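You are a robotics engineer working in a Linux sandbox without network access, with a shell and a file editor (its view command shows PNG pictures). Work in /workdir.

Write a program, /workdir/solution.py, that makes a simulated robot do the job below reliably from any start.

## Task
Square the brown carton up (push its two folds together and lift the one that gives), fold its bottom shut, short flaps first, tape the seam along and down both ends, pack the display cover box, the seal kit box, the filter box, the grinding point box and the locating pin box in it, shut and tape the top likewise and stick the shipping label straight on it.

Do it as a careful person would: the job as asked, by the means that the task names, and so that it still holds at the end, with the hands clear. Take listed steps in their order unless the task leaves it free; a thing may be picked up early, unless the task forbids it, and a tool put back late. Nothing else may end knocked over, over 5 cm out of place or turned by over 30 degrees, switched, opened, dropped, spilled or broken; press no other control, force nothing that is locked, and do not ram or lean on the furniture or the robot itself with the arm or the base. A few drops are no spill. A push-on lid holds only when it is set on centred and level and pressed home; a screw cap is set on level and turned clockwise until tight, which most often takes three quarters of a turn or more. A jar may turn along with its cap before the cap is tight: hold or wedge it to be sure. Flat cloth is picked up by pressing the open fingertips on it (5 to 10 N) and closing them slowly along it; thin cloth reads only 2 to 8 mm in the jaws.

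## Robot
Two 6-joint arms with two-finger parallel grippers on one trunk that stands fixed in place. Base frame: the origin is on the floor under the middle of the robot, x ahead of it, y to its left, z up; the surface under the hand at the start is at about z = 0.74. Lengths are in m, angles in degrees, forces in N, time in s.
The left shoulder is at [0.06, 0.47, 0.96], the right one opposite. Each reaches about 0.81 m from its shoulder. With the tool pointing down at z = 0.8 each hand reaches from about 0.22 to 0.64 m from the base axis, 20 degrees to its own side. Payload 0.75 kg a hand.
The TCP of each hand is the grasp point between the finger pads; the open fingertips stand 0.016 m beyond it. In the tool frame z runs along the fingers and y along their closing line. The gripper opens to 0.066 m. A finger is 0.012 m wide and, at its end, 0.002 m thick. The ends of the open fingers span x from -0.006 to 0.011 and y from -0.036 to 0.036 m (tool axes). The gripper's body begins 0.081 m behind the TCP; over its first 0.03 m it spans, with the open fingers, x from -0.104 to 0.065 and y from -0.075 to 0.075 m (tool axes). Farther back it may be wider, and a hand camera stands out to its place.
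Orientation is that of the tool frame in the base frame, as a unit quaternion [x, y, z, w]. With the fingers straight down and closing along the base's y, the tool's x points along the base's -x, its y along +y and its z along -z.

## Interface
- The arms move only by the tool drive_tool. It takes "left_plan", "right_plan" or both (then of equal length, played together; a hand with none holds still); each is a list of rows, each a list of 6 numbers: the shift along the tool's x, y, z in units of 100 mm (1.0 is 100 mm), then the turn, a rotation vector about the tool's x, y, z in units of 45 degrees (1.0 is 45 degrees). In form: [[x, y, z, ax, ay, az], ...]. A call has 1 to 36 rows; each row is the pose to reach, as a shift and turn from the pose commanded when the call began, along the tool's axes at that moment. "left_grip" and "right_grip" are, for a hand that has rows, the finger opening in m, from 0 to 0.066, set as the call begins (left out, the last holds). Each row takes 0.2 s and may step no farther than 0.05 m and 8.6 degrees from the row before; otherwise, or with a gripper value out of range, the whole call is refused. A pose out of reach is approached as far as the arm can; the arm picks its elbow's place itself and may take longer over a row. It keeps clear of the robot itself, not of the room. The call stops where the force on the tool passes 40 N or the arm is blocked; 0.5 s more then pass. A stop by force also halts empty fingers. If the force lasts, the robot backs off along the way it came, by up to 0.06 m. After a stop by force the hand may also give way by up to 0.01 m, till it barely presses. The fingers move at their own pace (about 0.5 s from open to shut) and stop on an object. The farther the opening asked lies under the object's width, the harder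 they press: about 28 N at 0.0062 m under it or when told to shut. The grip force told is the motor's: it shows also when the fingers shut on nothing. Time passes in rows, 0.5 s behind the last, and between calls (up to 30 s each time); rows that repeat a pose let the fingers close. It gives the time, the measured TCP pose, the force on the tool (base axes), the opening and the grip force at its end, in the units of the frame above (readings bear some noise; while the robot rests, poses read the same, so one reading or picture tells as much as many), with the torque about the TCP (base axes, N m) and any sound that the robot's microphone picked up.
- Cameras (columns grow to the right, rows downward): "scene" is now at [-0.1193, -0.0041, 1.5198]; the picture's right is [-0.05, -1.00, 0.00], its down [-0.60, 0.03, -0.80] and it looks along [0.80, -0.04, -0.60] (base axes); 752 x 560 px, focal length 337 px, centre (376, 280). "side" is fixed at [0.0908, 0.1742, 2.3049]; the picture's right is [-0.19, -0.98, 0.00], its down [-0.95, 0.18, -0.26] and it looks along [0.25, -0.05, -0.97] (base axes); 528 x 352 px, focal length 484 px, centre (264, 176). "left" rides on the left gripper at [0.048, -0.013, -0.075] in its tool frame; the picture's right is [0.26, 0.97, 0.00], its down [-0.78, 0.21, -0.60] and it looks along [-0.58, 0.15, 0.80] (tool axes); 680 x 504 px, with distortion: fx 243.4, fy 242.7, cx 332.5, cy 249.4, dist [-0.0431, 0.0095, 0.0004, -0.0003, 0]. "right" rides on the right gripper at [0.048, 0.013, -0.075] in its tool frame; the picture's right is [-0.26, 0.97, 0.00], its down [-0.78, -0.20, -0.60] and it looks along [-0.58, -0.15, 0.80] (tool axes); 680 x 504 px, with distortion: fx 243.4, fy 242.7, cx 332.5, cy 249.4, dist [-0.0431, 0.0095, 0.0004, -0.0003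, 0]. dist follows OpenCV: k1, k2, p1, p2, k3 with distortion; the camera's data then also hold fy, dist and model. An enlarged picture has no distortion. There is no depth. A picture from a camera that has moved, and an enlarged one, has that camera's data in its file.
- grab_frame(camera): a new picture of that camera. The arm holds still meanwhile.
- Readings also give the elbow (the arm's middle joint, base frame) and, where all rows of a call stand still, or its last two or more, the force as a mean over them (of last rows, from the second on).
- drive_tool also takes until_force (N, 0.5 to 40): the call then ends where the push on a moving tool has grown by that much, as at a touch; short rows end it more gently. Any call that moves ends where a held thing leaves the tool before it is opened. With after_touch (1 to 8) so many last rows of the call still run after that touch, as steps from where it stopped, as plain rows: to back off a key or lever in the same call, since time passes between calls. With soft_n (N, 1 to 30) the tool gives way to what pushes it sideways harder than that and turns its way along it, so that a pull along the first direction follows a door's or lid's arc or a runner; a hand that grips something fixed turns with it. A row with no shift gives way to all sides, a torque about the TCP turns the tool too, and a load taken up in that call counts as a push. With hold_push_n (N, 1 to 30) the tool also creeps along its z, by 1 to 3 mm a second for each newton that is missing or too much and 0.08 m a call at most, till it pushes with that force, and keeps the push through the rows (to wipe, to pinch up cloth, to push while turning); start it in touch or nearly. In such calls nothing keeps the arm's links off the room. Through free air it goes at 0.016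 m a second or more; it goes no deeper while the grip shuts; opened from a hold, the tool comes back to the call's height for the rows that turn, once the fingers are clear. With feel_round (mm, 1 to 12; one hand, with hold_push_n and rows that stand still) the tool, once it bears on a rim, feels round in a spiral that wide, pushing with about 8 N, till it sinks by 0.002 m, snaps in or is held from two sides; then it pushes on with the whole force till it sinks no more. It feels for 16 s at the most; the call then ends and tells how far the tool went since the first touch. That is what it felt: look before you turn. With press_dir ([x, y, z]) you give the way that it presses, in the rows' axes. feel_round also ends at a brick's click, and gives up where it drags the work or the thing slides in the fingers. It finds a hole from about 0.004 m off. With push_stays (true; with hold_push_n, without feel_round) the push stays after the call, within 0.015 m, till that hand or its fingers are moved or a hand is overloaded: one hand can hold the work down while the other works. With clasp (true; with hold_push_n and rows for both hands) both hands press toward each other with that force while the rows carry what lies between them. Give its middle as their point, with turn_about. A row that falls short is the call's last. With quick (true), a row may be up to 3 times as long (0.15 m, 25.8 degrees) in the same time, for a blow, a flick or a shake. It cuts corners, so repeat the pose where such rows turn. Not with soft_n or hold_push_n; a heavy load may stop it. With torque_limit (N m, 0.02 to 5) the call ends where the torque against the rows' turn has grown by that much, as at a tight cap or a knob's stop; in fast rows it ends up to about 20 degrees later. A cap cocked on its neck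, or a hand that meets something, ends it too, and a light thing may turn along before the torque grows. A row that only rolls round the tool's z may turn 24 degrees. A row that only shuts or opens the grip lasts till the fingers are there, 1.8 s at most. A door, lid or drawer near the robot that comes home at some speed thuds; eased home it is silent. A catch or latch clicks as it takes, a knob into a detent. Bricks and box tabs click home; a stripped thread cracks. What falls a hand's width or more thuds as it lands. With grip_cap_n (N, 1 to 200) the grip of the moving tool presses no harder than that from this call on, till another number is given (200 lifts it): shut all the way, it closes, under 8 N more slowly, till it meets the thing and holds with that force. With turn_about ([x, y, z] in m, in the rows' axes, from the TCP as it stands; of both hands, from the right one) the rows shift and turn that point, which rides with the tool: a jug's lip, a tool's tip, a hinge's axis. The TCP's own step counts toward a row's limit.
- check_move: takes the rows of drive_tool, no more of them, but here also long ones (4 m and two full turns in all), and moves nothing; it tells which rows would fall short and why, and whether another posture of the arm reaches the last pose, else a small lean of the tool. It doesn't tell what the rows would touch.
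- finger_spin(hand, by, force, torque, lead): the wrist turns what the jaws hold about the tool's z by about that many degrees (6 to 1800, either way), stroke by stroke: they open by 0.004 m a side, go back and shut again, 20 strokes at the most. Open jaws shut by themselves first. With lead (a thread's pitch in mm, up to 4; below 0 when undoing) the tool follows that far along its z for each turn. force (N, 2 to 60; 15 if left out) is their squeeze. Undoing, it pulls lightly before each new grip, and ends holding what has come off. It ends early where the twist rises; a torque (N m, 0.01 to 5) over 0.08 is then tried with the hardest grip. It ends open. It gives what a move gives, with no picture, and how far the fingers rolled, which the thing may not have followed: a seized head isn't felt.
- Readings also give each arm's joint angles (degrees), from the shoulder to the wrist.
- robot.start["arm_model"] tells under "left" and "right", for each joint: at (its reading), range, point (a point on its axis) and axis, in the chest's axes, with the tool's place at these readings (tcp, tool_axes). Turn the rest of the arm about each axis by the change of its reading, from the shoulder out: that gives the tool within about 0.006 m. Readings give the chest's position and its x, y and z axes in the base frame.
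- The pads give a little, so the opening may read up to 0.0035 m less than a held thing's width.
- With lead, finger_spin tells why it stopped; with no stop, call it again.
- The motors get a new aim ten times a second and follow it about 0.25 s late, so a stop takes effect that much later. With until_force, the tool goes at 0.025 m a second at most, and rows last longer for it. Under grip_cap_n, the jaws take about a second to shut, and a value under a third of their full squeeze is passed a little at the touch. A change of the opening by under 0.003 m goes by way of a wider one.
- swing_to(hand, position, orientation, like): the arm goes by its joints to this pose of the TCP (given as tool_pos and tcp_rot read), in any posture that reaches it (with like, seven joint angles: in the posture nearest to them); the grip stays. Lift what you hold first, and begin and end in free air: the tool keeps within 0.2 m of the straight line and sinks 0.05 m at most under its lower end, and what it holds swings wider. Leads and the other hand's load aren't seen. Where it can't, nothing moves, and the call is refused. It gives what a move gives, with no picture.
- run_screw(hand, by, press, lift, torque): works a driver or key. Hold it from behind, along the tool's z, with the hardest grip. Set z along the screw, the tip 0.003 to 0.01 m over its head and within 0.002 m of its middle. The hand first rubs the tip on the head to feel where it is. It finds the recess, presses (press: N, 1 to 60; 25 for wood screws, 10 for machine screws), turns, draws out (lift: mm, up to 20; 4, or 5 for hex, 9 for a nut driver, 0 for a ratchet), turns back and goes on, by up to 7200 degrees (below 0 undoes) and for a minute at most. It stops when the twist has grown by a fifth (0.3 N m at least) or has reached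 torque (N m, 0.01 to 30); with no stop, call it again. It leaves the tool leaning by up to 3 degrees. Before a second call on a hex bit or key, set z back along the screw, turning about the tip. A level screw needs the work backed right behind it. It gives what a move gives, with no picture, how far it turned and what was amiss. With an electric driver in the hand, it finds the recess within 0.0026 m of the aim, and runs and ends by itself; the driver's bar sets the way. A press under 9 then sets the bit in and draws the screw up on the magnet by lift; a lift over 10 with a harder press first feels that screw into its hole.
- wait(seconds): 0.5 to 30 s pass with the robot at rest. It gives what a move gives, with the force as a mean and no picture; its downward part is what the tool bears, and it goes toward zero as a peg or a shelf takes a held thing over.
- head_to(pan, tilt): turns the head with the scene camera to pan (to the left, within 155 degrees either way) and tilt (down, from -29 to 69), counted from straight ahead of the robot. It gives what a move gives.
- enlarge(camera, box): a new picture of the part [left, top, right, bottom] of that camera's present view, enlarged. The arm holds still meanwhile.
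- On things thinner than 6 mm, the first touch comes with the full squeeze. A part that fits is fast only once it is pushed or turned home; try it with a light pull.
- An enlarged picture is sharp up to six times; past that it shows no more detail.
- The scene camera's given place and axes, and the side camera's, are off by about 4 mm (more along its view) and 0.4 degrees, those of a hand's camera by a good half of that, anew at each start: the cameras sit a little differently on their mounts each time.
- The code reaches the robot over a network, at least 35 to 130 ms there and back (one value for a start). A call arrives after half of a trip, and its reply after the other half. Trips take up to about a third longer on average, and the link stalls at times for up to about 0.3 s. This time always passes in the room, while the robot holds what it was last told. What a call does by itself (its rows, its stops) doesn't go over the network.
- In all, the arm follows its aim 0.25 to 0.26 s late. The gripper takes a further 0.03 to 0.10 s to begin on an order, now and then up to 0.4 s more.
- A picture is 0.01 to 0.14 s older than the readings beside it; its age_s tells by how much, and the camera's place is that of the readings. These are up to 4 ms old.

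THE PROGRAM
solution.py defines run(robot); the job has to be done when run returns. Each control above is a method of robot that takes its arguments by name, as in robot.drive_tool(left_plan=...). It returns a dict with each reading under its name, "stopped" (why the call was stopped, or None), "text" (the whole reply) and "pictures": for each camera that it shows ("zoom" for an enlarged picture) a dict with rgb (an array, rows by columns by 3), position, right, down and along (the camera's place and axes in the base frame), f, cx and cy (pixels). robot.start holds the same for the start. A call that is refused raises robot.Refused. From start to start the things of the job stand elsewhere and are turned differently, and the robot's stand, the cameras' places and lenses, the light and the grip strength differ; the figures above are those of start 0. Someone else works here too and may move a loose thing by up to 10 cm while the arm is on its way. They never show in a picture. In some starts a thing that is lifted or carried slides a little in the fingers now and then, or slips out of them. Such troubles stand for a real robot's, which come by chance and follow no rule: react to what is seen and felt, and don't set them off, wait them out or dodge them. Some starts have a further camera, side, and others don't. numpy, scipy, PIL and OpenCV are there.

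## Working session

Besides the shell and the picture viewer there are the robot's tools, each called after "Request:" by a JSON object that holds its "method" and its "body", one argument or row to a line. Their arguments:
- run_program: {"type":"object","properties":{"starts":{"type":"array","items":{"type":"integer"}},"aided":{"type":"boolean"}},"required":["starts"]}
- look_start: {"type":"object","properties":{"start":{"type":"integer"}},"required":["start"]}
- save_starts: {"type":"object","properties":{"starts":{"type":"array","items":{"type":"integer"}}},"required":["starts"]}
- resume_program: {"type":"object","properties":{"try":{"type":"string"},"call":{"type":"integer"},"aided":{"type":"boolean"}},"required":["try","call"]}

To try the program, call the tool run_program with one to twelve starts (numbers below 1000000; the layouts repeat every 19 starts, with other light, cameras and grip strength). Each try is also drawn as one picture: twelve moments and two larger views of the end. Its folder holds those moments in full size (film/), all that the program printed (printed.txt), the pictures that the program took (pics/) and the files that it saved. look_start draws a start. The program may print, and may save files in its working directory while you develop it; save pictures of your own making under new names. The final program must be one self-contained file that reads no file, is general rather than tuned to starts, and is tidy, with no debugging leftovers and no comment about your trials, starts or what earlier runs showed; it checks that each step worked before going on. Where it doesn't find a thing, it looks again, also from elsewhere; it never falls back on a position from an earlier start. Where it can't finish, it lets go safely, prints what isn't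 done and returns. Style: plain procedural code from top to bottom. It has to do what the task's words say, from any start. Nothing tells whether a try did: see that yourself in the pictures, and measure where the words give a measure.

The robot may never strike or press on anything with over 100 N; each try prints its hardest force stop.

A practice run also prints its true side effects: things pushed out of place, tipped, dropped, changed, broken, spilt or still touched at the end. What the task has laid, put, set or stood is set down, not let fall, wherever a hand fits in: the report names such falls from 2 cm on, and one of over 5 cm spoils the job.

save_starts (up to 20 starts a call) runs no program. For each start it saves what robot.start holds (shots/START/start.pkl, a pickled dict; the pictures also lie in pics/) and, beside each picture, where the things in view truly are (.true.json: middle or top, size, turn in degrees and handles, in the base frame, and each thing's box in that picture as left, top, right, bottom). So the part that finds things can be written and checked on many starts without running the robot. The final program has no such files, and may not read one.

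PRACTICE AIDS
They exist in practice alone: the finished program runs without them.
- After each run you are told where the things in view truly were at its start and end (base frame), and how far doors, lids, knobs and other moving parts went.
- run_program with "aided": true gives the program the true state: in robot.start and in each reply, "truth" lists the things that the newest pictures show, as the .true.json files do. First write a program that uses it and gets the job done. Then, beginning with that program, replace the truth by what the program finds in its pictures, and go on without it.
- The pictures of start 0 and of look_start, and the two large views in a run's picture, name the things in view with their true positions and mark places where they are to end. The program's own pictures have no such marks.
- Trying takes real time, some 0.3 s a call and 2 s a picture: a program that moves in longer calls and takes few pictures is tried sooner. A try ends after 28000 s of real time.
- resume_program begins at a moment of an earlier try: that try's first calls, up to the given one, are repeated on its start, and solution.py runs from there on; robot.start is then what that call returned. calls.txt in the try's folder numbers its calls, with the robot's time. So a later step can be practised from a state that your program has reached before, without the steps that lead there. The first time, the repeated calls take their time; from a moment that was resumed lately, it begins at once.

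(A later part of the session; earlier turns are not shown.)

```bash
cd /workdir; cat src/f_tape.py
```

```text
# ---------------------------------------------------------------- taping

GUN_WEIGHT, GUN_MASS_CENTRE = 4.5, vec(0.11, 0.005, 0)
GUN_GRIP = vec(0.045, 0, -0.005)
GUN_SLIP = vec(0.01, 0, -0.002)         # in the tool frame, as it droops
GUN_DROOP = 45                          # lifted, it turns in the jaws until its tail meets the gripper
GUN_LEAN = 2                            # keeps it against that stop when it is pressed down
WALL_PUSH, TOP_PUSH = 8, 10
AT_WALL = LENGTH / 2 + ROLLER_RADIUS


class Mishap(Exception):
    """This strip of tape has gone wrong; another may be laid."""


def carry_gun(axes, roller):
    """Note the gun's axes and its roller's place in the tool frame."""
    state["gun"] = axes, roller
    state["right"].update(contact=roller, load=(GUN_WEIGHT, roller + axes @ (GUN_MASS_CENTRE - ROLLER)))


def gun_axes(run, rise):
    """The gun running along run, handle ahead and raised by rise."""
    u, w = -cos(rise) * run - sin(rise) * Z, np.cross(Z, run)
    return np.column_stack([u, np.cross(w, u), w]) @ rot(Y, GUN_LEAN)


def roller_at(point, run, rise, push=NO_PUSH):
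    axes, roller = state["gun"]
    tool = gun_axes(run, rise) @ axes.T
    return pose(point - tool @ roller, tool, push)


def roller_place():
    position, axes, _ = measured("right")
    return position + axes @ state["gun"][1]


def fit_gun(picture, held, spread, hiding=np.zeros((0, 4, 3)), **options):
    """How well a picture shows the gun, and its axes and roller in the tool frame; the search begins from held."""
    (position, tool, _), (axes, roller) = measured("right"), held
    shape = gun_at(picture, position + tool @ (roller - axes @ ROLLER), tool @ axes, GUN_GRIP, tool, hiding)
    found, merit = fit(picture, edge_field(picture), shape, np.zeros(6), spread, **options)
    note('gun', found, round(merit, 2)); sketch(picture, shape, found)
    turned_axes = Rotation.from_rotvec(found[3:], degrees=True).as_matrix() @ axes
    return merit, (turned_axes, roller + found[:3] + (turned_axes - axes) @ (ROLLER - GUN_GRIP))


def follow_gun():
    """The gun turns in the jaws under load: follow that by its roll in the hand's camera."""
    before, picture = state["roll"], hand_view("right", (0, 0, 0.58, 0.43))
    fits = [fit_gun(picture, before, (0.007, 0.003, 0.007, 4, 12, 14), blurs=(20, 9, 4), rows=160, rounds=18)]
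    if fits[0][0] < 0.27:
        fits.append(fit_gun(picture, before, (0.012, 0.005, 0.012, 12, 18, 32), blurs=(30, 15, 8, 4), rows=300))
    merit, (axes, roller) = max(fits, key=lambda each: each[0])
    state["gun unseen"] = 0 if merit > 0.2 else state["gun unseen"] + 1
    if merit > 0.2:
        turn, state["roll"] = axes @ before[0].T, (axes, roller)
        carry_gun(turn @ state["gun"][0], roller + turn @ (state["gun"][1] - before[1]))
    if state["gun unseen"] > 1 or not holds_gun():
        raise Mishap
    centre,along=state['carton']; gstate('h',centre+top_height()*Z,-along)


def gun_twist():
    """By how many degrees the load has pried the handle round between the fingers."""
    return abs(wrap(heading(state["roll"][0][:, 1]) - heading(state["roll at rest"][0][:, 1])))


def sight_gun():
    """Take the arm's and the hand camera's errors out of the gun's place, with the scene camera."""
    follow_gun()
    centre, along = state["carton"]
    carton = block_shape(vec(LENGTH, WIDTH, HEIGHT), top_height() - HEIGHT)(np.array([[*centre[:2], heading(along)]]))[1][0]
    picture = look_at(roller_place() + 0.1 * Z, 0.15)
    merit, seen = fit_gun(picture, state["gun"], (0.004, 0.004, 0.004, 3, 3, 7), carton)
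    if merit > 0.22:
        carry_gun(*seen)
    gstate('s',centre+top_height()*Z,-along)


def gun_arc(handle, u):
    """Poses of the right hand from the lying gun's handle up round its nose."""
    v = np.cross(Z, u)
    axes, handle = frame(-Z, -v), handle + GUN_HEIGHT * Z
    twist = inverse("right", pose(handle, axes))[5] % 360 - 360
    axes = rot(Z, min(0, twist + 171)) @ axes
    start = handle + GUN_GRIP[0] * u + GUN_GRIP[2] * Z
    nose = start + (ROLLER[0] + ROLLER_RADIUS - GUN_GRIP[0]) * u
    return [pose(nose + rot(v, angle) @ (start - nose), axes) for angle in np.linspace(0, GUN_DROOP, 6)]


def gun_is_at(handle, u):
    """Whether the hand's camera shows the roll's red hub where it is expected."""
    picture = hand_view("right", (0, 0, 1, 1))
    hub = handle + rot(Z, heading(u)) @ ROLL + (GUN_HEIGHT + TAPE_WIDTH / 2) * Z
    patches = blobs(ndimage.binary_opening(painted(picture, "red"), iterations=2), 300)
    off = [np.linalg.norm(cv2.minEnclosingCircle(np.float32(on_plane(picture, pixels, hub[2])[:, :2]))[0] - hub[:2]) for pixels in patches]
    note('hub off', np.round(off, 3))
    return min(off, default=1) < 0.016


def holds_gun():
    return 0.014 < opening("right") < 0.03


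def take_gun(slipped=False):
    """Take the lying gun by its handle and raise it. Its place is where it lies, unless it slipped there."""
    for _ in range(4):
        park("right")
        handle, u = state["things"]["gun"] = search("tape gun", find_gun)
        if np.linalg.norm(handle - state["gun's place"][0]) > 0.03 and not slipped:
            state["gun's place"] = handle, u
        arc = gun_arc(handle, u)
        swing("right", shifted(arc[0], 0.1 * Z))
        grip("right", 0.055)
        if not gun_is_at(handle, u):
            continue
        move(right=arc[0])
        settle("right")
        grip("right", 0, grip_cap_n=12)
        if holds_gun():
            lying = frame(Z, np.cross(Z, u))
            axes = arc[0][1].T @ rot(lying[:, 1], GUN_DROOP) @ lying
            carry_gun(axes, axes @ (ROLLER - GUN_GRIP) + GUN_SLIP)
            state.update({"roll": state["gun"], "gun unseen": 0})
            move(right=arc[1:], step=0.025)
            move(right=shifted(arc[0], 0.27 * Z), right_grip=0, grip_cap_n=200)
            move(right=pose(wanted("right")[0], rot(Z, -100) @ wanted("right")[1]))
            if holds_gun():
                return
            slipped = True
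        state["right"].update(contact=TIP, load=None)
        move(right=shifted(wanted("right"), 0.1 * Z), right_grip=0.055, grip_cap_n=200)
    raise Trouble("the tape gun cannot be taken")


def put_gun_back():
    """Lower the gun onto its nose and lay it on its side; if it slips on the way, take it up again."""
    place, way = state["gun's place"]
    arc = gun_arc(place, way)
    high = shifted(arc[0], 0.27 * Z)
    for _ in range(3):
        move(right=[pose(high[0], rot(Z, -100) @ high[1]), high, shifted(arc[-1], 0.06 * Z), arc[-1]], step=0.03)
        state["right"].update(contact=TIP, load=None)
        if holds_gun():
            move(right=arc[-2::-1], step=0.015); rep('gun down', 'right')
        grip("right", 0.055)
        shift("right", 0.15 * Z)
        park("right")
        handle, u = state["things"]["gun"] = search("tape gun", find_gun); note('gun off', handle - place, heading(u) - heading(way))
        if np.linalg.norm(handle - place) < 0.03 and u @ way > cos(18):
            return
        take_gun(slipped=True)
    raise Trouble("the tape gun cannot be put back")


def roll(ahead, up, rise, forward=0.0, down=0.0, follow=True):
    """Lead the roller to a place told from the seam's middle; the left hand pushes back. Returns what was heard."""
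    centre, along = state["carton"]
    hold = wanted("left")
    state["sounds"] = ""
    move(left=pose(*hold[:2], hold[2][2] * Z + 0.7 * forward * along), step=0.009,
         right=roller_at(centre - ahead * along + (top_height() + up) * Z, -along, rise, -forward * along - down * Z))
    d=roller_place()-centre-top_height()*Z; note('  at %.0f %.0f -> %.0f %.0f'%(ahead*1000,up*1000,-d@along*1000,d[2]*1000), state["sounds"])
    if follow:
        follow_gun()
    return state["sounds"]


def run_down_wall(ahead, rise, push):
    """Roll down an end wall, at most to its middle. Returns how far, and whether the tape was heard to come off."""
    rips = 0
    for step, up in enumerate((-0.027, -0.027, -0.034, -0.04, -0.046, -0.052)):
        rips += "rip" in roll(ahead, up, rise, push())
        if rips > 1 or (rips and step > 1 and roller_place()[2] < top_height() - 0.05):
            break
    return up, rips > 0


def tape_far_end():
    """The far wall, its edge and the start of the seam."""
    def push():
        return np.interp(gun_twist(), (7, 15), (WALL_PUSH, 3.5))

    centre, along = state["carton"]
    for rise in (90, 87, 84, 81):
        ready = roller_at(centre + 0.15 * along + (top_height() + 0.025) * Z, -along, rise)
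        if wrist_reach("right", ready) < REACH + 0.01:
            break
    move(right=[shifted(ready, -0.1 * Y), ready])
    sight_gun()
    state["roll at rest"] = state["roll"]
    roll(-0.145, -0.027, rise)
    settle("right")
    _, stuck = run_down_wall(-AT_WALL, rise, push)
    roll(-AT_WALL, -0.027, rise, push(), follow=False)
    heard = roll(-AT_WALL, -0.005, rise, push())
    heard += roll(-AT_WALL, -0.002, rise - 2, 3) + roll(-AT_WALL, 0.013, rise - 2, 2)
    match_carton(SHUT, 2)
    heard += roll(-0.095, 0.016, rise - 2, 1.5, follow=False)
    sight_gun()
    heard += "".join(roll(ahead, ROLLER_RADIUS, rise, 2, TOP_PUSH) for ahead, rise in ((-0.09, rise - 6), (-0.07, 75), (-0.045, 75)))
    if not stuck or "snap" in heard or heard.count("rip") < 2:
        raise Mishap


def tape_near_end():
    """The rest of the seam and the near wall, then the cut."""
    heard = "".join(roll(ahead, ROLLER_RADIUS, 75, 1.5, TOP_PUSH, follow=ahead > 0.04) for ahead in (-0.015, 0.015, 0.04, 0.065))
    heard += "".join(roll(0.09, ROLLER_RADIUS, rise, 0, 9) for rise in (75, 50, 30))
    for ahead, up, down in ((0.106, 0.012, 7), (0.116, 0.014, 1), (0.13, 0.01, 0)):
        heard += roll(ahead, up, 30, 0, down)
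    heard += "".join(roll(AT_WALL, -0.006, 30, -push) for push in (0, 3.5, 5.5, 7))
    if "snap" in heard:
        raise Mishap
    up, stuck = run_down_wall(AT_WALL, 30, lambda: -7); note('near wall', up, stuck)
    cut_tape(up)


def cut_tape(up):
    """Tip the gun until its blade meets the tape, and draw it away."""
    for rise in (38, 45, 52, 60):
        if "snap" in roll(AT_WALL, up, rise, -5, follow=False):
            break
    roll(0.16, up, rise, follow=False)
    roll(0.17, 0.05, 60, follow=False)


def lift_gun_off():
    """Raise the gun from wherever it is, until any tape on it has torn off."""
    centre, along = state["carton"]
    ahead = (centre - roller_place()) @ along
    clear = ahead + 0.025 * np.sign(ahead) * (roller_place()[2] < top_height())
    rise = np.degrees(np.arcsin(np.clip(-(measured("right")[1] @ state["gun"][0])[2, 0], -1, 1)))
    roll(clear, roller_place()[2] - top_height(), rise, follow=False)
    roll(clear, 0.1, 60, follow=False)


def hold_beside_seam():
    centre, along = state["carton"]
    left = np.cross(Z, along)
    axes, point = aim(heading(-left), 35), centre + top_height() * Z + 0.03 * along + 0.058 * left
    move(left=[shifted(measured("left"), 0.04 * Z), tip_at(point + 0.04 * Z, axes), tip_at(point, axes),
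               tip_at(point, axes, -18 * Z)], step=0.025)


def tape_shows():
    """Whether the scene camera sees tape all along the seam and on the near wall: it is redder than the card beside it."""
    centre, along = state["carton"]
    top, right = centre + top_height() * Z, np.cross(along, Z)
    picture = look_at(top - 0.03 * along, 0.15)
    redness = np.log(cv2.GaussianBlur(np.float32(picture["rgb"]) + 5, (0, 0), 2)) @ vec(2, -1.5, 0)
    spots = np.array([top + ahead * along for ahead in np.linspace(-0.095, 0.095, 11)]
                     + [top - LENGTH / 2 * along - down * Z for down in (0.016, 0.03)])

    def seen(aside):
        return ndimage.map_coordinates(redness, (project(picture, spots + aside * right) - 0.5).T[::-1], order=1, mode="nearest")

    contrast = np.maximum(seen(0.006), seen(0.014)) - seen(0.038); note('tape shows', contrast.round(2)); cv2.imwrite('s%04d.jpg' % DEV['n'], picture['rgb'][:, :, ::-1])
    return (contrast > 0.07).all()


def tape_seam():
    """One strip along the seam and down both ends, while the left hand holds the flaps shut."""
    beside = False
    for _ in range(4):
        take_gun(); mark('gun')
        try:
            tape_far_end()
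            if not beside:
                hold_beside_seam()
                beside = True
            find_carton(SHUT, leeway=2); cart(); mark('aside')
            tape_near_end()
            laid = True
        except Mishap:
            lift_gun_off(); note('STRIP FAILED')
            laid = False
        if not holds_gun():
            raise Trouble("the tape gun is lost")
        shift("right", -0.22 * Y)
        find_carton(SHUT, leeway=2)
        taped = laid and tape_shows(); note('TAPED', taped); mark('taped')
        put_gun_back()
        if taped:
            break
    shift("left", 0.1 * Z)
    park("left")
    if not taped or min(find_carton(SHUT)[2:]) < 78:
        raise Trouble("the tape does not hold")
```

```bash
cd /workdir; cat src/c_see.py
```

```text
# ---------------------------------------------------------------- seeing
# A shape is a function from rows of parameters to edges (row, edge, end, xyz) and panels (row, panel, corner, xyz).

def project(picture, points):
    rays = np.asarray(points) - picture["position"]
    sideways = np.stack([rays @ picture["right"], rays @ picture["down"]], axis=-1)
    return vec(picture["cx"], picture["cy"]) + picture["f"] * sideways / np.maximum(rays @ picture["along"], 0.01)[..., None]


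def on_plane(picture, pixels, height):
    """The points at that height which the pixels show."""
    sideways = (np.asarray(pixels, float) + 0.5 - vec(picture["cx"], picture["cy"])) / picture["f"]
    rays = picture["along"] + sideways @ np.array([picture["right"], picture["down"]])
    return picture["position"] + rays * ((height - picture["position"][2]) / rays[..., 2:])


def displaced(picture, shift, turn):
    axes = turn @ np.column_stack([picture["right"], picture["down"], picture["along"]])
    return dict(picture, position=picture["position"] + shift, right=axes[:, 0], down=axes[:, 1], along=axes[:, 2])


def remounted(picture, error):
    """The picture with its camera shifted and turned by error, which is in the camera's axes."""
    axes = np.column_stack([picture["right"], picture["down"], picture["along"]])
    return displaced(picture, axes @ error[:3], Rotation.from_rotvec(axes @ error[3:], degrees=True).as_matrix())


def overview():
    picture = remounted(call("grab_frame", camera="scene")["pictures"]["scene"], state["camera error"])
    state["view"] = dict(picture, rgb=None, size=vec(*picture["rgb"].shape[1::-1]))
    return picture


def enlarged(camera, box):
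    return call("enlarge", camera=camera, box=np.round(box).astype(int).tolist())["pictures"]["zoom"]


def look_at(point, radius):
    """An enlarged scene picture of that much room round a point."""
    view, size = state["view"], state["view"]["size"]
    half = min(view["f"] * radius / ((point - view["position"]) @ view["along"]), size[1] / 2) * size / size[1]
    middle = np.clip(project(view, point), half, size - half)
    return remounted(enlarged("scene", np.r_[middle - half, middle + half]), state["camera error"])


def hand_view(hand, part):
    """A part of a hand camera's view, given in shares of its size, free of distortion."""
    picture = enlarged(hand, vec(*part) * np.tile(state["picture size"][hand], 2))
    read, true = read_pose(hand), measured(hand)
    turn = true[1] @ read[1].T
    position = true[0] + turn @ (picture["position"] - read[0]) + state[hand]["camera aside"] * true[1][:, 1]
    return displaced(picture, position - picture["position"], turn)


def colours(picture):
    """Hue in degrees from -60 to 300, saturation and brightness."""
    hue, saturation, value = cv2.split(cv2.cvtColor(cv2.GaussianBlur(np.float32(picture["rgb"] / 255), (0, 0), 1), cv2.COLOR_RGB2HSV))
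    return (hue + 60) % 360 - 60, saturation, value


def arm_pixels(picture):
    _, saturation, value = colours(picture)
    grey = (saturation * value < 0.07) & (value < 0.6)
    return ndimage.binary_dilation(ndimage.binary_opening(grey, iterations=4), iterations=6)


def painted(picture, paint):
    hue, saturation, value = colours(picture)
    if paint == "white":
        return (saturation < 0.2) & (value > 0.5)
    low, high, least = {"red": (-20, 14, 0.4), "wood": (22, 42, 0.25), "tape": (22, 40, 0.68), "yellow": (40, 65, 0.6),
                        "green": (80, 170, 0.22), "blue": (200, 245, 0.33)}[paint]
    return (hue > low) & (hue < high) & (saturation > least) & (value > 0.12)


def blobs(mask, least):
    """The pixels (column, row) of each patch of a mask, largest first; thin gaps are bridged."""
    labels, count = ndimage.label(ndimage.binary_dilation(mask))
    found = [np.argwhere((labels[window] == i + 1) & mask[window])[:, ::-1] + (window[1].start, window[0].start)
             for i, window in enumerate(ndimage.find_objects(labels))]
    return sorted((pixels for pixels in found if len(pixels) >= least), key=len, reverse=True)


def edge_field(picture, ignore=None, faint=0.05):
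    """Per pixel, a complex number: how clear an edge is, at twice the angle of its normal."""
    light = cv2.GaussianBlur(np.log(np.float32(picture["rgb"]) + 20), (0, 0), 1.3)
    light = light + 1.5 * (light - light.mean(axis=2, keepdims=True))
    slope = cv2.Sobel(light, -1, 1, 0, scale=1 / 8) + 1j * cv2.Sobel(light, -1, 0, 1, scale=1 / 8)
    field = (slope ** 2).mean(axis=2)
    strength = np.sqrt(abs(field)) + 1e-6
    field = field / (strength * (strength + faint))
    return field if ignore is None else field * ~ignore


def spread_along(ends, count=10):
    share = ((np.arange(count) + 0.5) / count)[:, None]
    return ends[..., :1, :] * (1 - share) + ends[..., 1:, :] * share


def in_sight(eye, points, panels):
    """Which points no panel hides; the panels are parallelograms."""
    corner, u, v = panels[:, 0], panels[:, 1] - panels[:, 0], panels[:, 3] - panels[:, 0]
    to_panel = np.linalg.inv(np.stack([u, v, np.cross(u, v)], axis=-1))
    start = np.einsum("pij,pj->pi", to_panel, eye - corner)
    way = np.einsum("pij,...j->...pi", to_panel, points - eye)
    share = -start[:, 2] / (way[..., 2] + 1e-12)
    hit = start[:, :2] + share[..., None] * way[..., :2]
    return ~((share > 0) & (share < 0.993) & (abs(hit - 0.5) < 0.499).all(axis=-1)).any(axis=-1)


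def edge_support(picture, field, edges):
    """How well the picture shows each piece of each edge, and the pieces' lengths in pixels."""
    ends = project(picture, edges)
    way = (ends[..., 1, :] - ends[..., 0, :]) @ np.array([1, 1j])
    pixels = np.float32(spread_along(ends) - 0.5)
    found = cv2.remap(field, pixels.reshape(len(ends), -1, 2), None, cv2.INTER_LINEAR).reshape(pixels.shape)
    twice = -(way / (abs(way) + 1e-9)) ** 2
    return found[..., 0] * twice.real[..., None] + found[..., 1] * twice.imag[..., None], abs(way)[..., None]


def fit(picture, field, shape, guess, spread, blurs=(7, 3.5, 1.8), rows=240, rounds=22):
    """The parameters, within spread of the guess, at which a shape's edges match the picture; and how well."""
    guess, spread, random = np.asarray(guess, float), np.asarray(spread, float), np.random.default_rng(0)
    crowd, best = random.uniform(-1, 1, (rows, len(guess))), np.zeros(len(guess))
    for blur in blurs:
        blurred = cv2.GaussianBlur(np.float32(np.dstack([field.real, field.imag])), (0, 0), blur)
        edges, panels = shape((guess + best * spread)[None])
        shown = (abs(spread_along(project(picture, edges)) / field.shape[::-1] - 0.5) < 0.5).all(axis=-1)
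        weights = edge_support(picture, blurred, edges)[1] * in_sight(picture["position"], spread_along(edges[0]), panels[0]) * shown

        def merit(rows):
            support = edge_support(picture, blurred, shape(guess + rows * spread)[0])[0]
            return (support * weights).sum(axis=(1, 2)) / weights.sum() - 0.004 * (rows ** 2).sum(axis=1)

        crowd = np.clip(crowd + random.normal(0, 0.01 * blur, crowd.shape), -1, 1)
        merits = merit(crowd)
        for _ in range(rounds):
            leader = crowd[random.choice(np.argsort(-merits)[:rows // 8], rows)]
            pull, mix = random.uniform(0.3, 1, (2, rows, 1))
            trial = crowd + pull * (leader - crowd) + 0.6 * mix * (random.permutation(crowd) - random.permutation(crowd))
            trial = np.clip(np.where(random.random(crowd.shape) < 0.85, trial, crowd), -1, 1)
            tried = merit(trial)
            crowd[tried > merits], merits = trial[tried > merits], np.maximum(tried, merits)
        best = crowd[merits.argmax()].copy()
    return guess + best * spread, merits.max()


def panel(middle, u, v):
    return np.stack([middle - u - v, middle + u - v, middle + u + v, middle - u + v], axis=-2)


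def outlined(panels):
    panels = np.stack(panels, axis=1)
    return np.stack([panels, np.roll(panels, 1, axis=2)], axis=3).reshape(len(panels), -1, 2, 3), panels


def levels(degrees):
    return cos(degrees) * X + sin(degrees) * Y


# ---------------------------------------------------------------- getting ready

HEAD_POSES = ((0, 48), (18, 42), (-18, 54))
# Where each hand shows its shut fingertips to the scene camera: x, distance from the middle, z, azimuth, pitch.
SHOWINGS = ((0.32, 0.41, 0.9, 0, 90), (0.28, 0.38, 0.92, 60, 20), (0.26, 0.35, 0.98, 60, 40), (0.28, 0.12, 1.04, 120, 50),
            (0.37, 0.14, 0.92, 140, 50), (0.46, 0.12, 0.9, 90, 90), (0.46, 0.12, 0.9, 90, 50), (0.43, 0.13, 0.91, 30, 20),
            (0.31, 0.33, 0.94, 0, 15))
ZERO_ERROR_SIZE, CAMERA_ERROR_SIZE = vec(1.5, 0.4, 0.3, 3.5, 1, 0), vec(0.003, 0.003, 0.006, 0.3, 0.3, 0.3)


def turn_head(pan, tilt):
    call("head_to", pan=pan, tilt=tilt)
    return overview()


def search(name, find):
    """What find returns, looking again from other head poses while that is None."""
    found = find()
    if found is None:
        for head in HEAD_POSES[1:]:
            turn_head(*head)
            found = find()
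            if found is not None:
                break
        turn_head(*HEAD_POSES[0])
    if found is None:
        raise Trouble(f"the {name} is not to be seen")
    return found


def tip_pixel(picture, hand):
    """Where the picture shows the dark wedge of the shut fingers end, or None."""
    tip, (_, saturation, value), reach = fingertip(hand), colours(picture), 70
    dark = (value < 0.55 * np.percentile(value, 80)) & (saturation * value < 0.12)
    wedge = np.array([(x * thick, y * wide, -back) for back, thick, wide in ((0, 0.002, 0.001), (0.02, 0.007, 0.008))
                      for x in (-1, 1) for y in (-1, 1)])
    corners = project(picture, tip + wedge @ measured(hand)[1].T) - project(picture, tip)
    behind, offsets = unit(corners[4:].mean(axis=0)), np.dstack(np.mgrid[-reach:reach + 1, -reach:reach + 1][::-1])
    near = offsets @ behind < (corners[4:] @ behind).min()
    inside = near & (cv2.fillConvexPoly(np.zeros(near.shape), cv2.convexHull(np.int32(np.round(corners + reach))), 1) > 0)
    halo = near & ndimage.binary_dilation(inside, iterations=9) & ~inside
    match = cv2.filter2D(np.float32(dark), -1, np.float32(inside / inside.sum() - halo / halo.sum()), borderType=cv2.BORDER_CONSTANT)
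    _, best, _, pixel = cv2.minMaxLoc(match)
    if best < 0.65:
        return None
    pixels = np.argwhere(dark)[:, ::-1]
    pixels = pixels[np.linalg.norm(pixels - pixel, axis=1) < 18]
    return pixels[pixels @ behind < (pixels @ behind).min() + 4].mean(axis=0) + 0.5


def show_tip(hand, x, aside, z, azimuth, pitch):
    tip, ahead = vec(x, SIDE[hand] * aside, z), aim(-SIDE[hand] * azimuth, pitch)[:, 2]
    line = np.cross(ahead, tip - state["view"]["position"])
    swing(hand, min((tip_at(tip, frame(ahead, side * line)) for side in (-1, 1)), key=lambda each: abs(inverse(hand, each)[5])))


def camera_aside(hand):
    """How far off to the side a hand's camera is mounted, by its own view of the shut fingers as they point down."""
    picture, tip = hand_view(hand, (0.3, 0.2, 0.7, 0.6)), fingertip(hand)
    pixel = tip_pixel(picture, hand)
    return 0.0 if pixel is None else (tip - on_plane(picture, pixel - 0.5, tip[2])) @ measured(hand)[1][:, 1]


def calibrate():
    """Find the joints' zero errors and the cameras' mounting errors from where the fingertips are seen."""
    sights = []
    move(left=wanted("left"), right=wanted("right"), left_grip=0, right_grip=0)
    asides = {hand: [camera_aside(hand)] for hand in HANDS}
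    for showing in SHOWINGS:
        for hand in HANDS:
            show_tip(hand, *showing)
        wait(0.5)
        for hand in HANDS:
            picture = look_at(fingertip(hand), 0.08)
            pixel = tip_pixel(picture, hand)
            if pixel is not None:
                sights.append((hand, joint_angles(hand), picture, pixel))
            if showing[-1] == 90:
                asides[hand].append(camera_aside(hand))

    def errors(row):
        return dict(zip(HANDS, row[:12].reshape(2, 6) * ZERO_ERROR_SIZE)), row[12:] * CAMERA_ERROR_SIZE

    def misses(row):
        zeros, camera = errors(row)
        for hand, q, picture, pixel in sights:
            tip = tip_of(forward(hand, q + zeros[hand]))
            yield (project(remounted(picture, camera), tip) - pixel) * np.linalg.norm(tip - picture["position"]) / picture["f"]

    def residuals(row, scale):
        return np.r_[np.ravel([miss / 0.0012 / np.sqrt(1 + np.linalg.norm(miss) / scale) for miss in misses(row)]), row]

    row = optimize.least_squares(residuals, np.zeros(18), args=(0.003,), max_nfev=12).x
    sights = [sight for sight, miss in zip(sights, misses(row)) if np.linalg.norm(miss) < 0.006]
    if min(sum(sight[0] == hand for sight in sights) for hand in HANDS) < 4:
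        raise Trouble("the fingertips are not to be seen")
    row = optimize.least_squares(residuals, row, args=(0.02,), max_nfev=8).x
    zeros, state["camera error"] = errors(row)
    note('calib', len(sights), zeros, state["camera error"], np.round(1000 * np.linalg.norm(list(misses(row)), axis=1), 1))
    for hand in HANDS:
        state[hand].update({"zero error": zeros[hand], "camera aside": np.median(asides[hand])}); note('asides', np.array(asides[hand]))


def get_ready():
    park()
    turn_head(*HEAD_POSES[0])
    calibrate()
    park()
    find_table(overview())
    survey()


def find_table(picture):
    """The corners of the wooden top, as far as the picture shows it."""
    points = on_plane(picture, blobs(ndimage.binary_opening(painted(picture, "wood"), iterations=3), 1)[0], TABLE)
    state["table"] = cv2.boxPoints(cv2.minAreaRect(np.float32(points[points[:, 0] < 0.6, :2])))


def table_edge(y):
    """The x of the table's near edge."""
    near = state["table"][np.argsort(state["table"][:, 0])[:2]]
    return np.polyval(np.polyfit(near[:, 1], near[:, 0], 1), y)


def on_table(point):
    return table_edge(point[1]) - 0.03 < point[0] < 0.9 and state["table"][:, 1].min() < point[1] < state["table"][:, 1].max()


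# ---------------------------------------------------------------- finding boxes and the label

COMPASS = levels(np.arange(0, 360, 15)[:, None])[:, :2]
CORNERS = np.array([(x, y, z) for x in (-0.5, 0.5) for y in (-0.5, 0.5) for z in (0, 1)])


def fit_block(picture, pixels, size, floor):
    """The misfit in m, place and heading at which a block of that size best fills a patch of pixels."""
    extent = ((pixels + 0.5) @ COMPASS.T).max(axis=0) + 0.3
    start = on_plane(picture, (pixels.min(axis=0) + pixels.max(axis=0)) / 2, floor + size[2] / 2)
    scale = np.linalg.norm(start - picture["position"]) / picture["f"]

    def misfit(row):
        corners = vec(row[0], row[1], floor) + CORNERS * size @ rot(Z, 1000 * row[2]).T
        return ((project(picture, corners) @ COMPASS.T).max(axis=0) - extent) * scale

    fits = [optimize.least_squares(misfit, (start[0], start[1], yaw / 1000), loss="soft_l1", f_scale=0.001, max_nfev=25)
            for yaw in (0, 45, 90, 135)]
    best = min(fits, key=lambda result: result.cost)
    return abs(best.fun).mean(), vec(best.x[0], best.x[1], 0), level(1000 * best.x[2])


def blocks_in(picture, paint, size, floor):
    """The patches of that paint which may be a block of that size, the likeliest first: misfit, place and heading."""
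    found = []
    for pixels in blobs(ndimage.binary_opening(ndimage.binary_closing(painted(picture, paint))), 30)[:25]:
        points = on_plane(picture, pixels, floor + size[2] / 2)
        if 0.5 < np.linalg.norm(np.ptp(points, axis=0)) / np.linalg.norm(size) < 2 and on_table(points.mean(axis=0)):
            found.append(fit_block(picture, pixels, size, floor))
    return sorted((each for each in found if each[0] < 0.016), key=lambda each: each[0])


# ---------------------------------------------------------------- finding the carton

def carton_panels(middle, along, across, up, upper_flaps, lower_flaps=True):
    """Walls and flaps; upper_flaps holds the angles of the far, near, left and right one."""
    long, short, panels = (LENGTH - CARD) / 2, (WIDTH - CARD) / 2, []
    sides = ((along, long, across, short, SHORT_FLAP), (-along, long, across, short, SHORT_FLAP),
             (across, short, along, long, LONG_FLAP), (-across, short, along, long, LONG_FLAP))
    for (out, away, side, half, flap), angle in zip(sides, upper_flaps):
        wall, way = middle + away * out, cos(angle) * up - sin(angle) * out
        panels += [panel(wall, half * side, HEIGHT / 2 * up),
                   panel(wall + (HEIGHT / 2 + flap - LONG_FLAP) * up + LONG_FLAP / 2 * way, (half - 0.002) * side, LONG_FLAP / 2 * way)]
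        if lower_flaps:
            panels.append(panel(wall - (HEIGHT + flap) / 2 * up, (half - 0.002) * side, flap / 2 * up))
    return panels


def flat_carton(rows):
    """Parameters as for lying_carton: the upper layer's outline, slots and creases."""
    x, y, yaw = rows.T[..., None]
    along = levels(yaw)
    middle, deep = x * X + y * Y + (TABLE + 0.008) * Z, np.cross(Z, along)
    spans = ((-0.036, 0.076), (0.152, 0.11))
    return outlined([panel(middle + ahead * along + away * deep, half * along, length * deep)
                     for ahead, half in spans for away, length in ((-0.089, 0.038), (0.089, 0.038))]
                    + [panel(middle + 0.075 * along, 0.187 * along, 0.05 * deep)])


def lying_carton(rows):
    """Parameters: the middle of the wall that it lies on, that wall's heading, and how far it is erected."""
    x, y, yaw, erected = rows.T[..., None]
    along = levels(yaw)
    across = cos(erected) * along + sin(erected) * Z
    middle = x * X + y * Y + (TABLE + CARD / 2) * Z + (WIDTH - CARD) / 2 * across
    return outlined(carton_panels(middle, along, across, np.cross(along, Z), (0, 0, 0, 0)))


def standing_carton(on_flaps):
    """Parameters: the middle, the heading, how far it is out of square, and the upper flaps' angles."""
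    def shape(rows):
        x, y, yaw, skew, *flaps = rows.T[..., None]
        middle = x * X + y * Y + (TABLE + HEIGHT / 2 + on_flaps * LONG_FLAP) * Z
        return outlined(carton_panels(middle, levels(yaw), levels(yaw + 90 + skew), Z + 0 * x, flaps, on_flaps))
    return shape


def match(shape, point, radius, guess, spread, least, carton=True):
    """Look at a point and fit a shape there; None if it does not match."""
    picture = look_at(point, radius)
    ignore = arm_pixels(picture) | (carton & ndimage.binary_dilation(painted(picture, "white"), iterations=6))
    found, merit = fit(picture, edge_field(picture, ignore), shape, guess, spread)
    note('match', found, round(merit, 3)); sketch(picture, shape, found)
    return found if merit > least else None


def find_slots(picture):
    """The flat carton's place and heading, roughly, from the two dark slots between its flaps."""
    grid = np.stack([*np.mgrid[0.1:0.8:0.002, -0.2:0.35:0.002], np.full((350, 275), TABLE + 0.008)], axis=-1)
    light = np.log(np.float32(picture["rgb"][..., 0]) + 20)
    dark = np.minimum(cv2.morphologyEx(light, cv2.MORPH_BLACKHAT, np.ones((1, 11))), 0.5) * ~painted(picture, "white")
    dark = cv2.remap(cv2.GaussianBlur(dark, (0, 0), 1.5), np.float32(project(picture, grid) - 0.5), None, cv2.INTER_LINEAR)
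    found = []
    for yaw in range(-124, -55, 2):
        def seen(spots):
            steps = np.round(np.outer(spots, level(yaw + 90)[:2]) / 0.002).astype(int)
            return np.mean([np.roll(dark, -step, axis=(0, 1)) for step in steps], axis=0)
        slot, between = np.linspace(0.055, 0.115, 9), np.linspace(-0.04, 0.04, 9)
        merit = np.minimum(seen(slot), seen(-slot)) - 0.7 * seen(between)
        found.append((merit.max(), *(grid.reshape(-1, 3)[merit.argmax()] - 0.041 * level(yaw))[:2], yaw))
    note('slots', np.round(max(found), 3))
    return max(found)[1:]


def find_flat_carton():
    rough = find_slots(look_at(vec(0.42, 0.05, TABLE), 0.3))
    middle = vec(*rough[:2], TABLE) + WIDTH / 2 * level(rough[2])
    found = match(flat_carton, middle, 0.2, rough, (0.012, 0.008, 3), 0.1)
    return None if found is None else (vec(*found[:2], 0), level(found[2]))


def find_lying_carton(middle, along):
    """The middle and heading of the wall that it lies on, and how far it is erected; or None."""
    for erected, spread, least in ((92, (0.03, 0.045, 10, 9), 0.24), (70, (0.07, 0.11, 18, 60), 0.2)):
        found = match(lying_carton, middle + (TABLE + 0.06) * Z, 0.24, (*middle[:2], heading(along), erected), spread, least)
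        if found is not None:
            return vec(*found[:2], 0), level(found[2]), found[3]
    return None


def match_carton(flaps, leeway, wide=False):
    """Look at the standing carton and note its middle and heading. Returns the angles of the upper flaps, or None."""
    (centre, along), (radius, place, turn, least) = state["carton"], (0.28, 0.12, 35, 0.18) if wide else (0.19, 0.025, 12, 0.165)
    found = match(standing_carton(state["bottom up"]), centre + (top_height() - 0.03) * Z, radius,
                  (*centre[:2], heading(along), 0, *flaps), (place, place, turn, 10, *[leeway] * 4), least)
    if found is None:
        return None
    state["carton"] = vec(*found[:2], 0), level(found[2] + found[3] / 3)
    return list(found[4:])


def find_carton(flaps, leeway=25):
    return search("carton", lambda: match_carton(flaps, leeway) or match_carton(flaps, leeway, wide=True))


def top_height():
    return TABLE + HEIGHT + state["bottom up"] * LONG_FLAP


# ---------------------------------------------------------------- finding the tape gun
# Gun axes: u from the handle to the roller, v toward the roll's side, w along the roller.

ROLL, ROLL_RADIUS, CORE_RADIUS, TAPE_WIDTH = vec(0.127, 0.022, 0), 0.054, 0.0375, 0.048
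ROLLER, ROLLER_RADIUS = vec(0.232, -0.037, 0), 0.012
PLATE_EDGES = (((0.0525, 0.038), (0.0725, 0.037)), ((0.0525, 0.038), (0.0525, 0.025)), ((0.067, -0.0177), (0.095, -0.022)))
GUN_HEIGHT = TABLE + 0.029              # of its middle plane as it lies


def gun_outline(eye):
    """Edges and hiding panels of the gun in its own frame, as seen from eye."""
    edges, panels, face = [], [], TAPE_WIDTH / 2 * Z

    def arc(centre, radius, middle, sweep, count):
        points = centre + radius * levels(middle + np.linspace(-sweep, sweep, count + 1)[:, None])
        edges.extend(zip(points[:-1], points[1:]))
        return points

    for centre, radius, end, count in ((ROLL, ROLL_RADIUS, face, 12), (ROLLER, ROLLER_RADIUS, 1.1 * face, 5)):
        facing, sweep = heading(eye - centre), np.degrees(np.arccos(min(radius / np.linalg.norm((eye - centre)[:2]), 0.9)))
        rim = arc(centre - face, radius, facing, sweep, count)
        arc(centre + end, radius, facing, *((180, 2 * count) if eye[2] > end[2] else (sweep, count)))
        edges += [(point, point + 2 * face) for point in rim[[0, -1]]]
        panels.append(panel(centre, 0.95 * radius * sin(sweep) * level(facing + 90), face))
        panels += [panel(centre + face, 0.93 * radius * level(turn), 0.25 * radius * level(turn + 90)) for turn in range(0, 180, 30)]
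    arc(ROLL + face, CORE_RADIUS, 0, 180, 24)
    section = sorted((vec(0, 0.012 * cos(turn), 0.0175 * sin(turn)) for turn in range(0, 360, 10)),
                     key=lambda point: wrap(heading((point - eye)[1:]) - heading(-eye[1:])))
    edges += [(side + u * X, side + (u + 0.02) * X) for side in (section[0], section[-1]) for u in np.linspace(-0.056, 0.044, 6)]
    edges += [(vec(0.0655, -0.005, 0.0145), vec(0.0655, 0.005, 0.0145))]
    panels.append(panel(0.45 * (section[0] + section[-1]), 0.064 * X, 0.45 * (section[0] - section[-1])))
    edges += [(vec(*start, -0.0226), vec(*end, -0.0226)) for start, end in PLATE_EDGES]
    leaves, meets = ROLL + ROLL_RADIUS * level(27), ROLLER - ROLLER_RADIUS * level(27)
    edges += [(leaves + side * face, meets + side * face) for side in (-1, 1)]
    panels.append(panel((leaves + meets) / 2, (meets - leaves) / 2, 0.95 * face))
    return np.array(edges), np.array(panels)


def gun_at(picture, origin, axes, pivot, basis=np.eye(3), hiding=np.zeros((0, 4, 3))):
    """Parameters, in the axes of basis: a shift, and a turn about pivot (a point of the gun) in degrees."""
    edges, panels = gun_outline(axes.T @ (picture["position"] - origin))

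    def shape(rows):
        turns = Rotation.from_rotvec(rows[:, 3:] @ basis.T, degrees=True).as_matrix() @ axes
        places = (origin + axes @ pivot + rows[:, :3] @ basis.T)[:, None, None]
        moved = [places + (points - pivot) @ turns.transpose(0, 2, 1)[:, None] for points in (edges, panels)]
        return moved[0], np.concatenate([moved[1], np.broadcast_to(hiding, (len(rows), *hiding.shape))], axis=1)
    return shape
```

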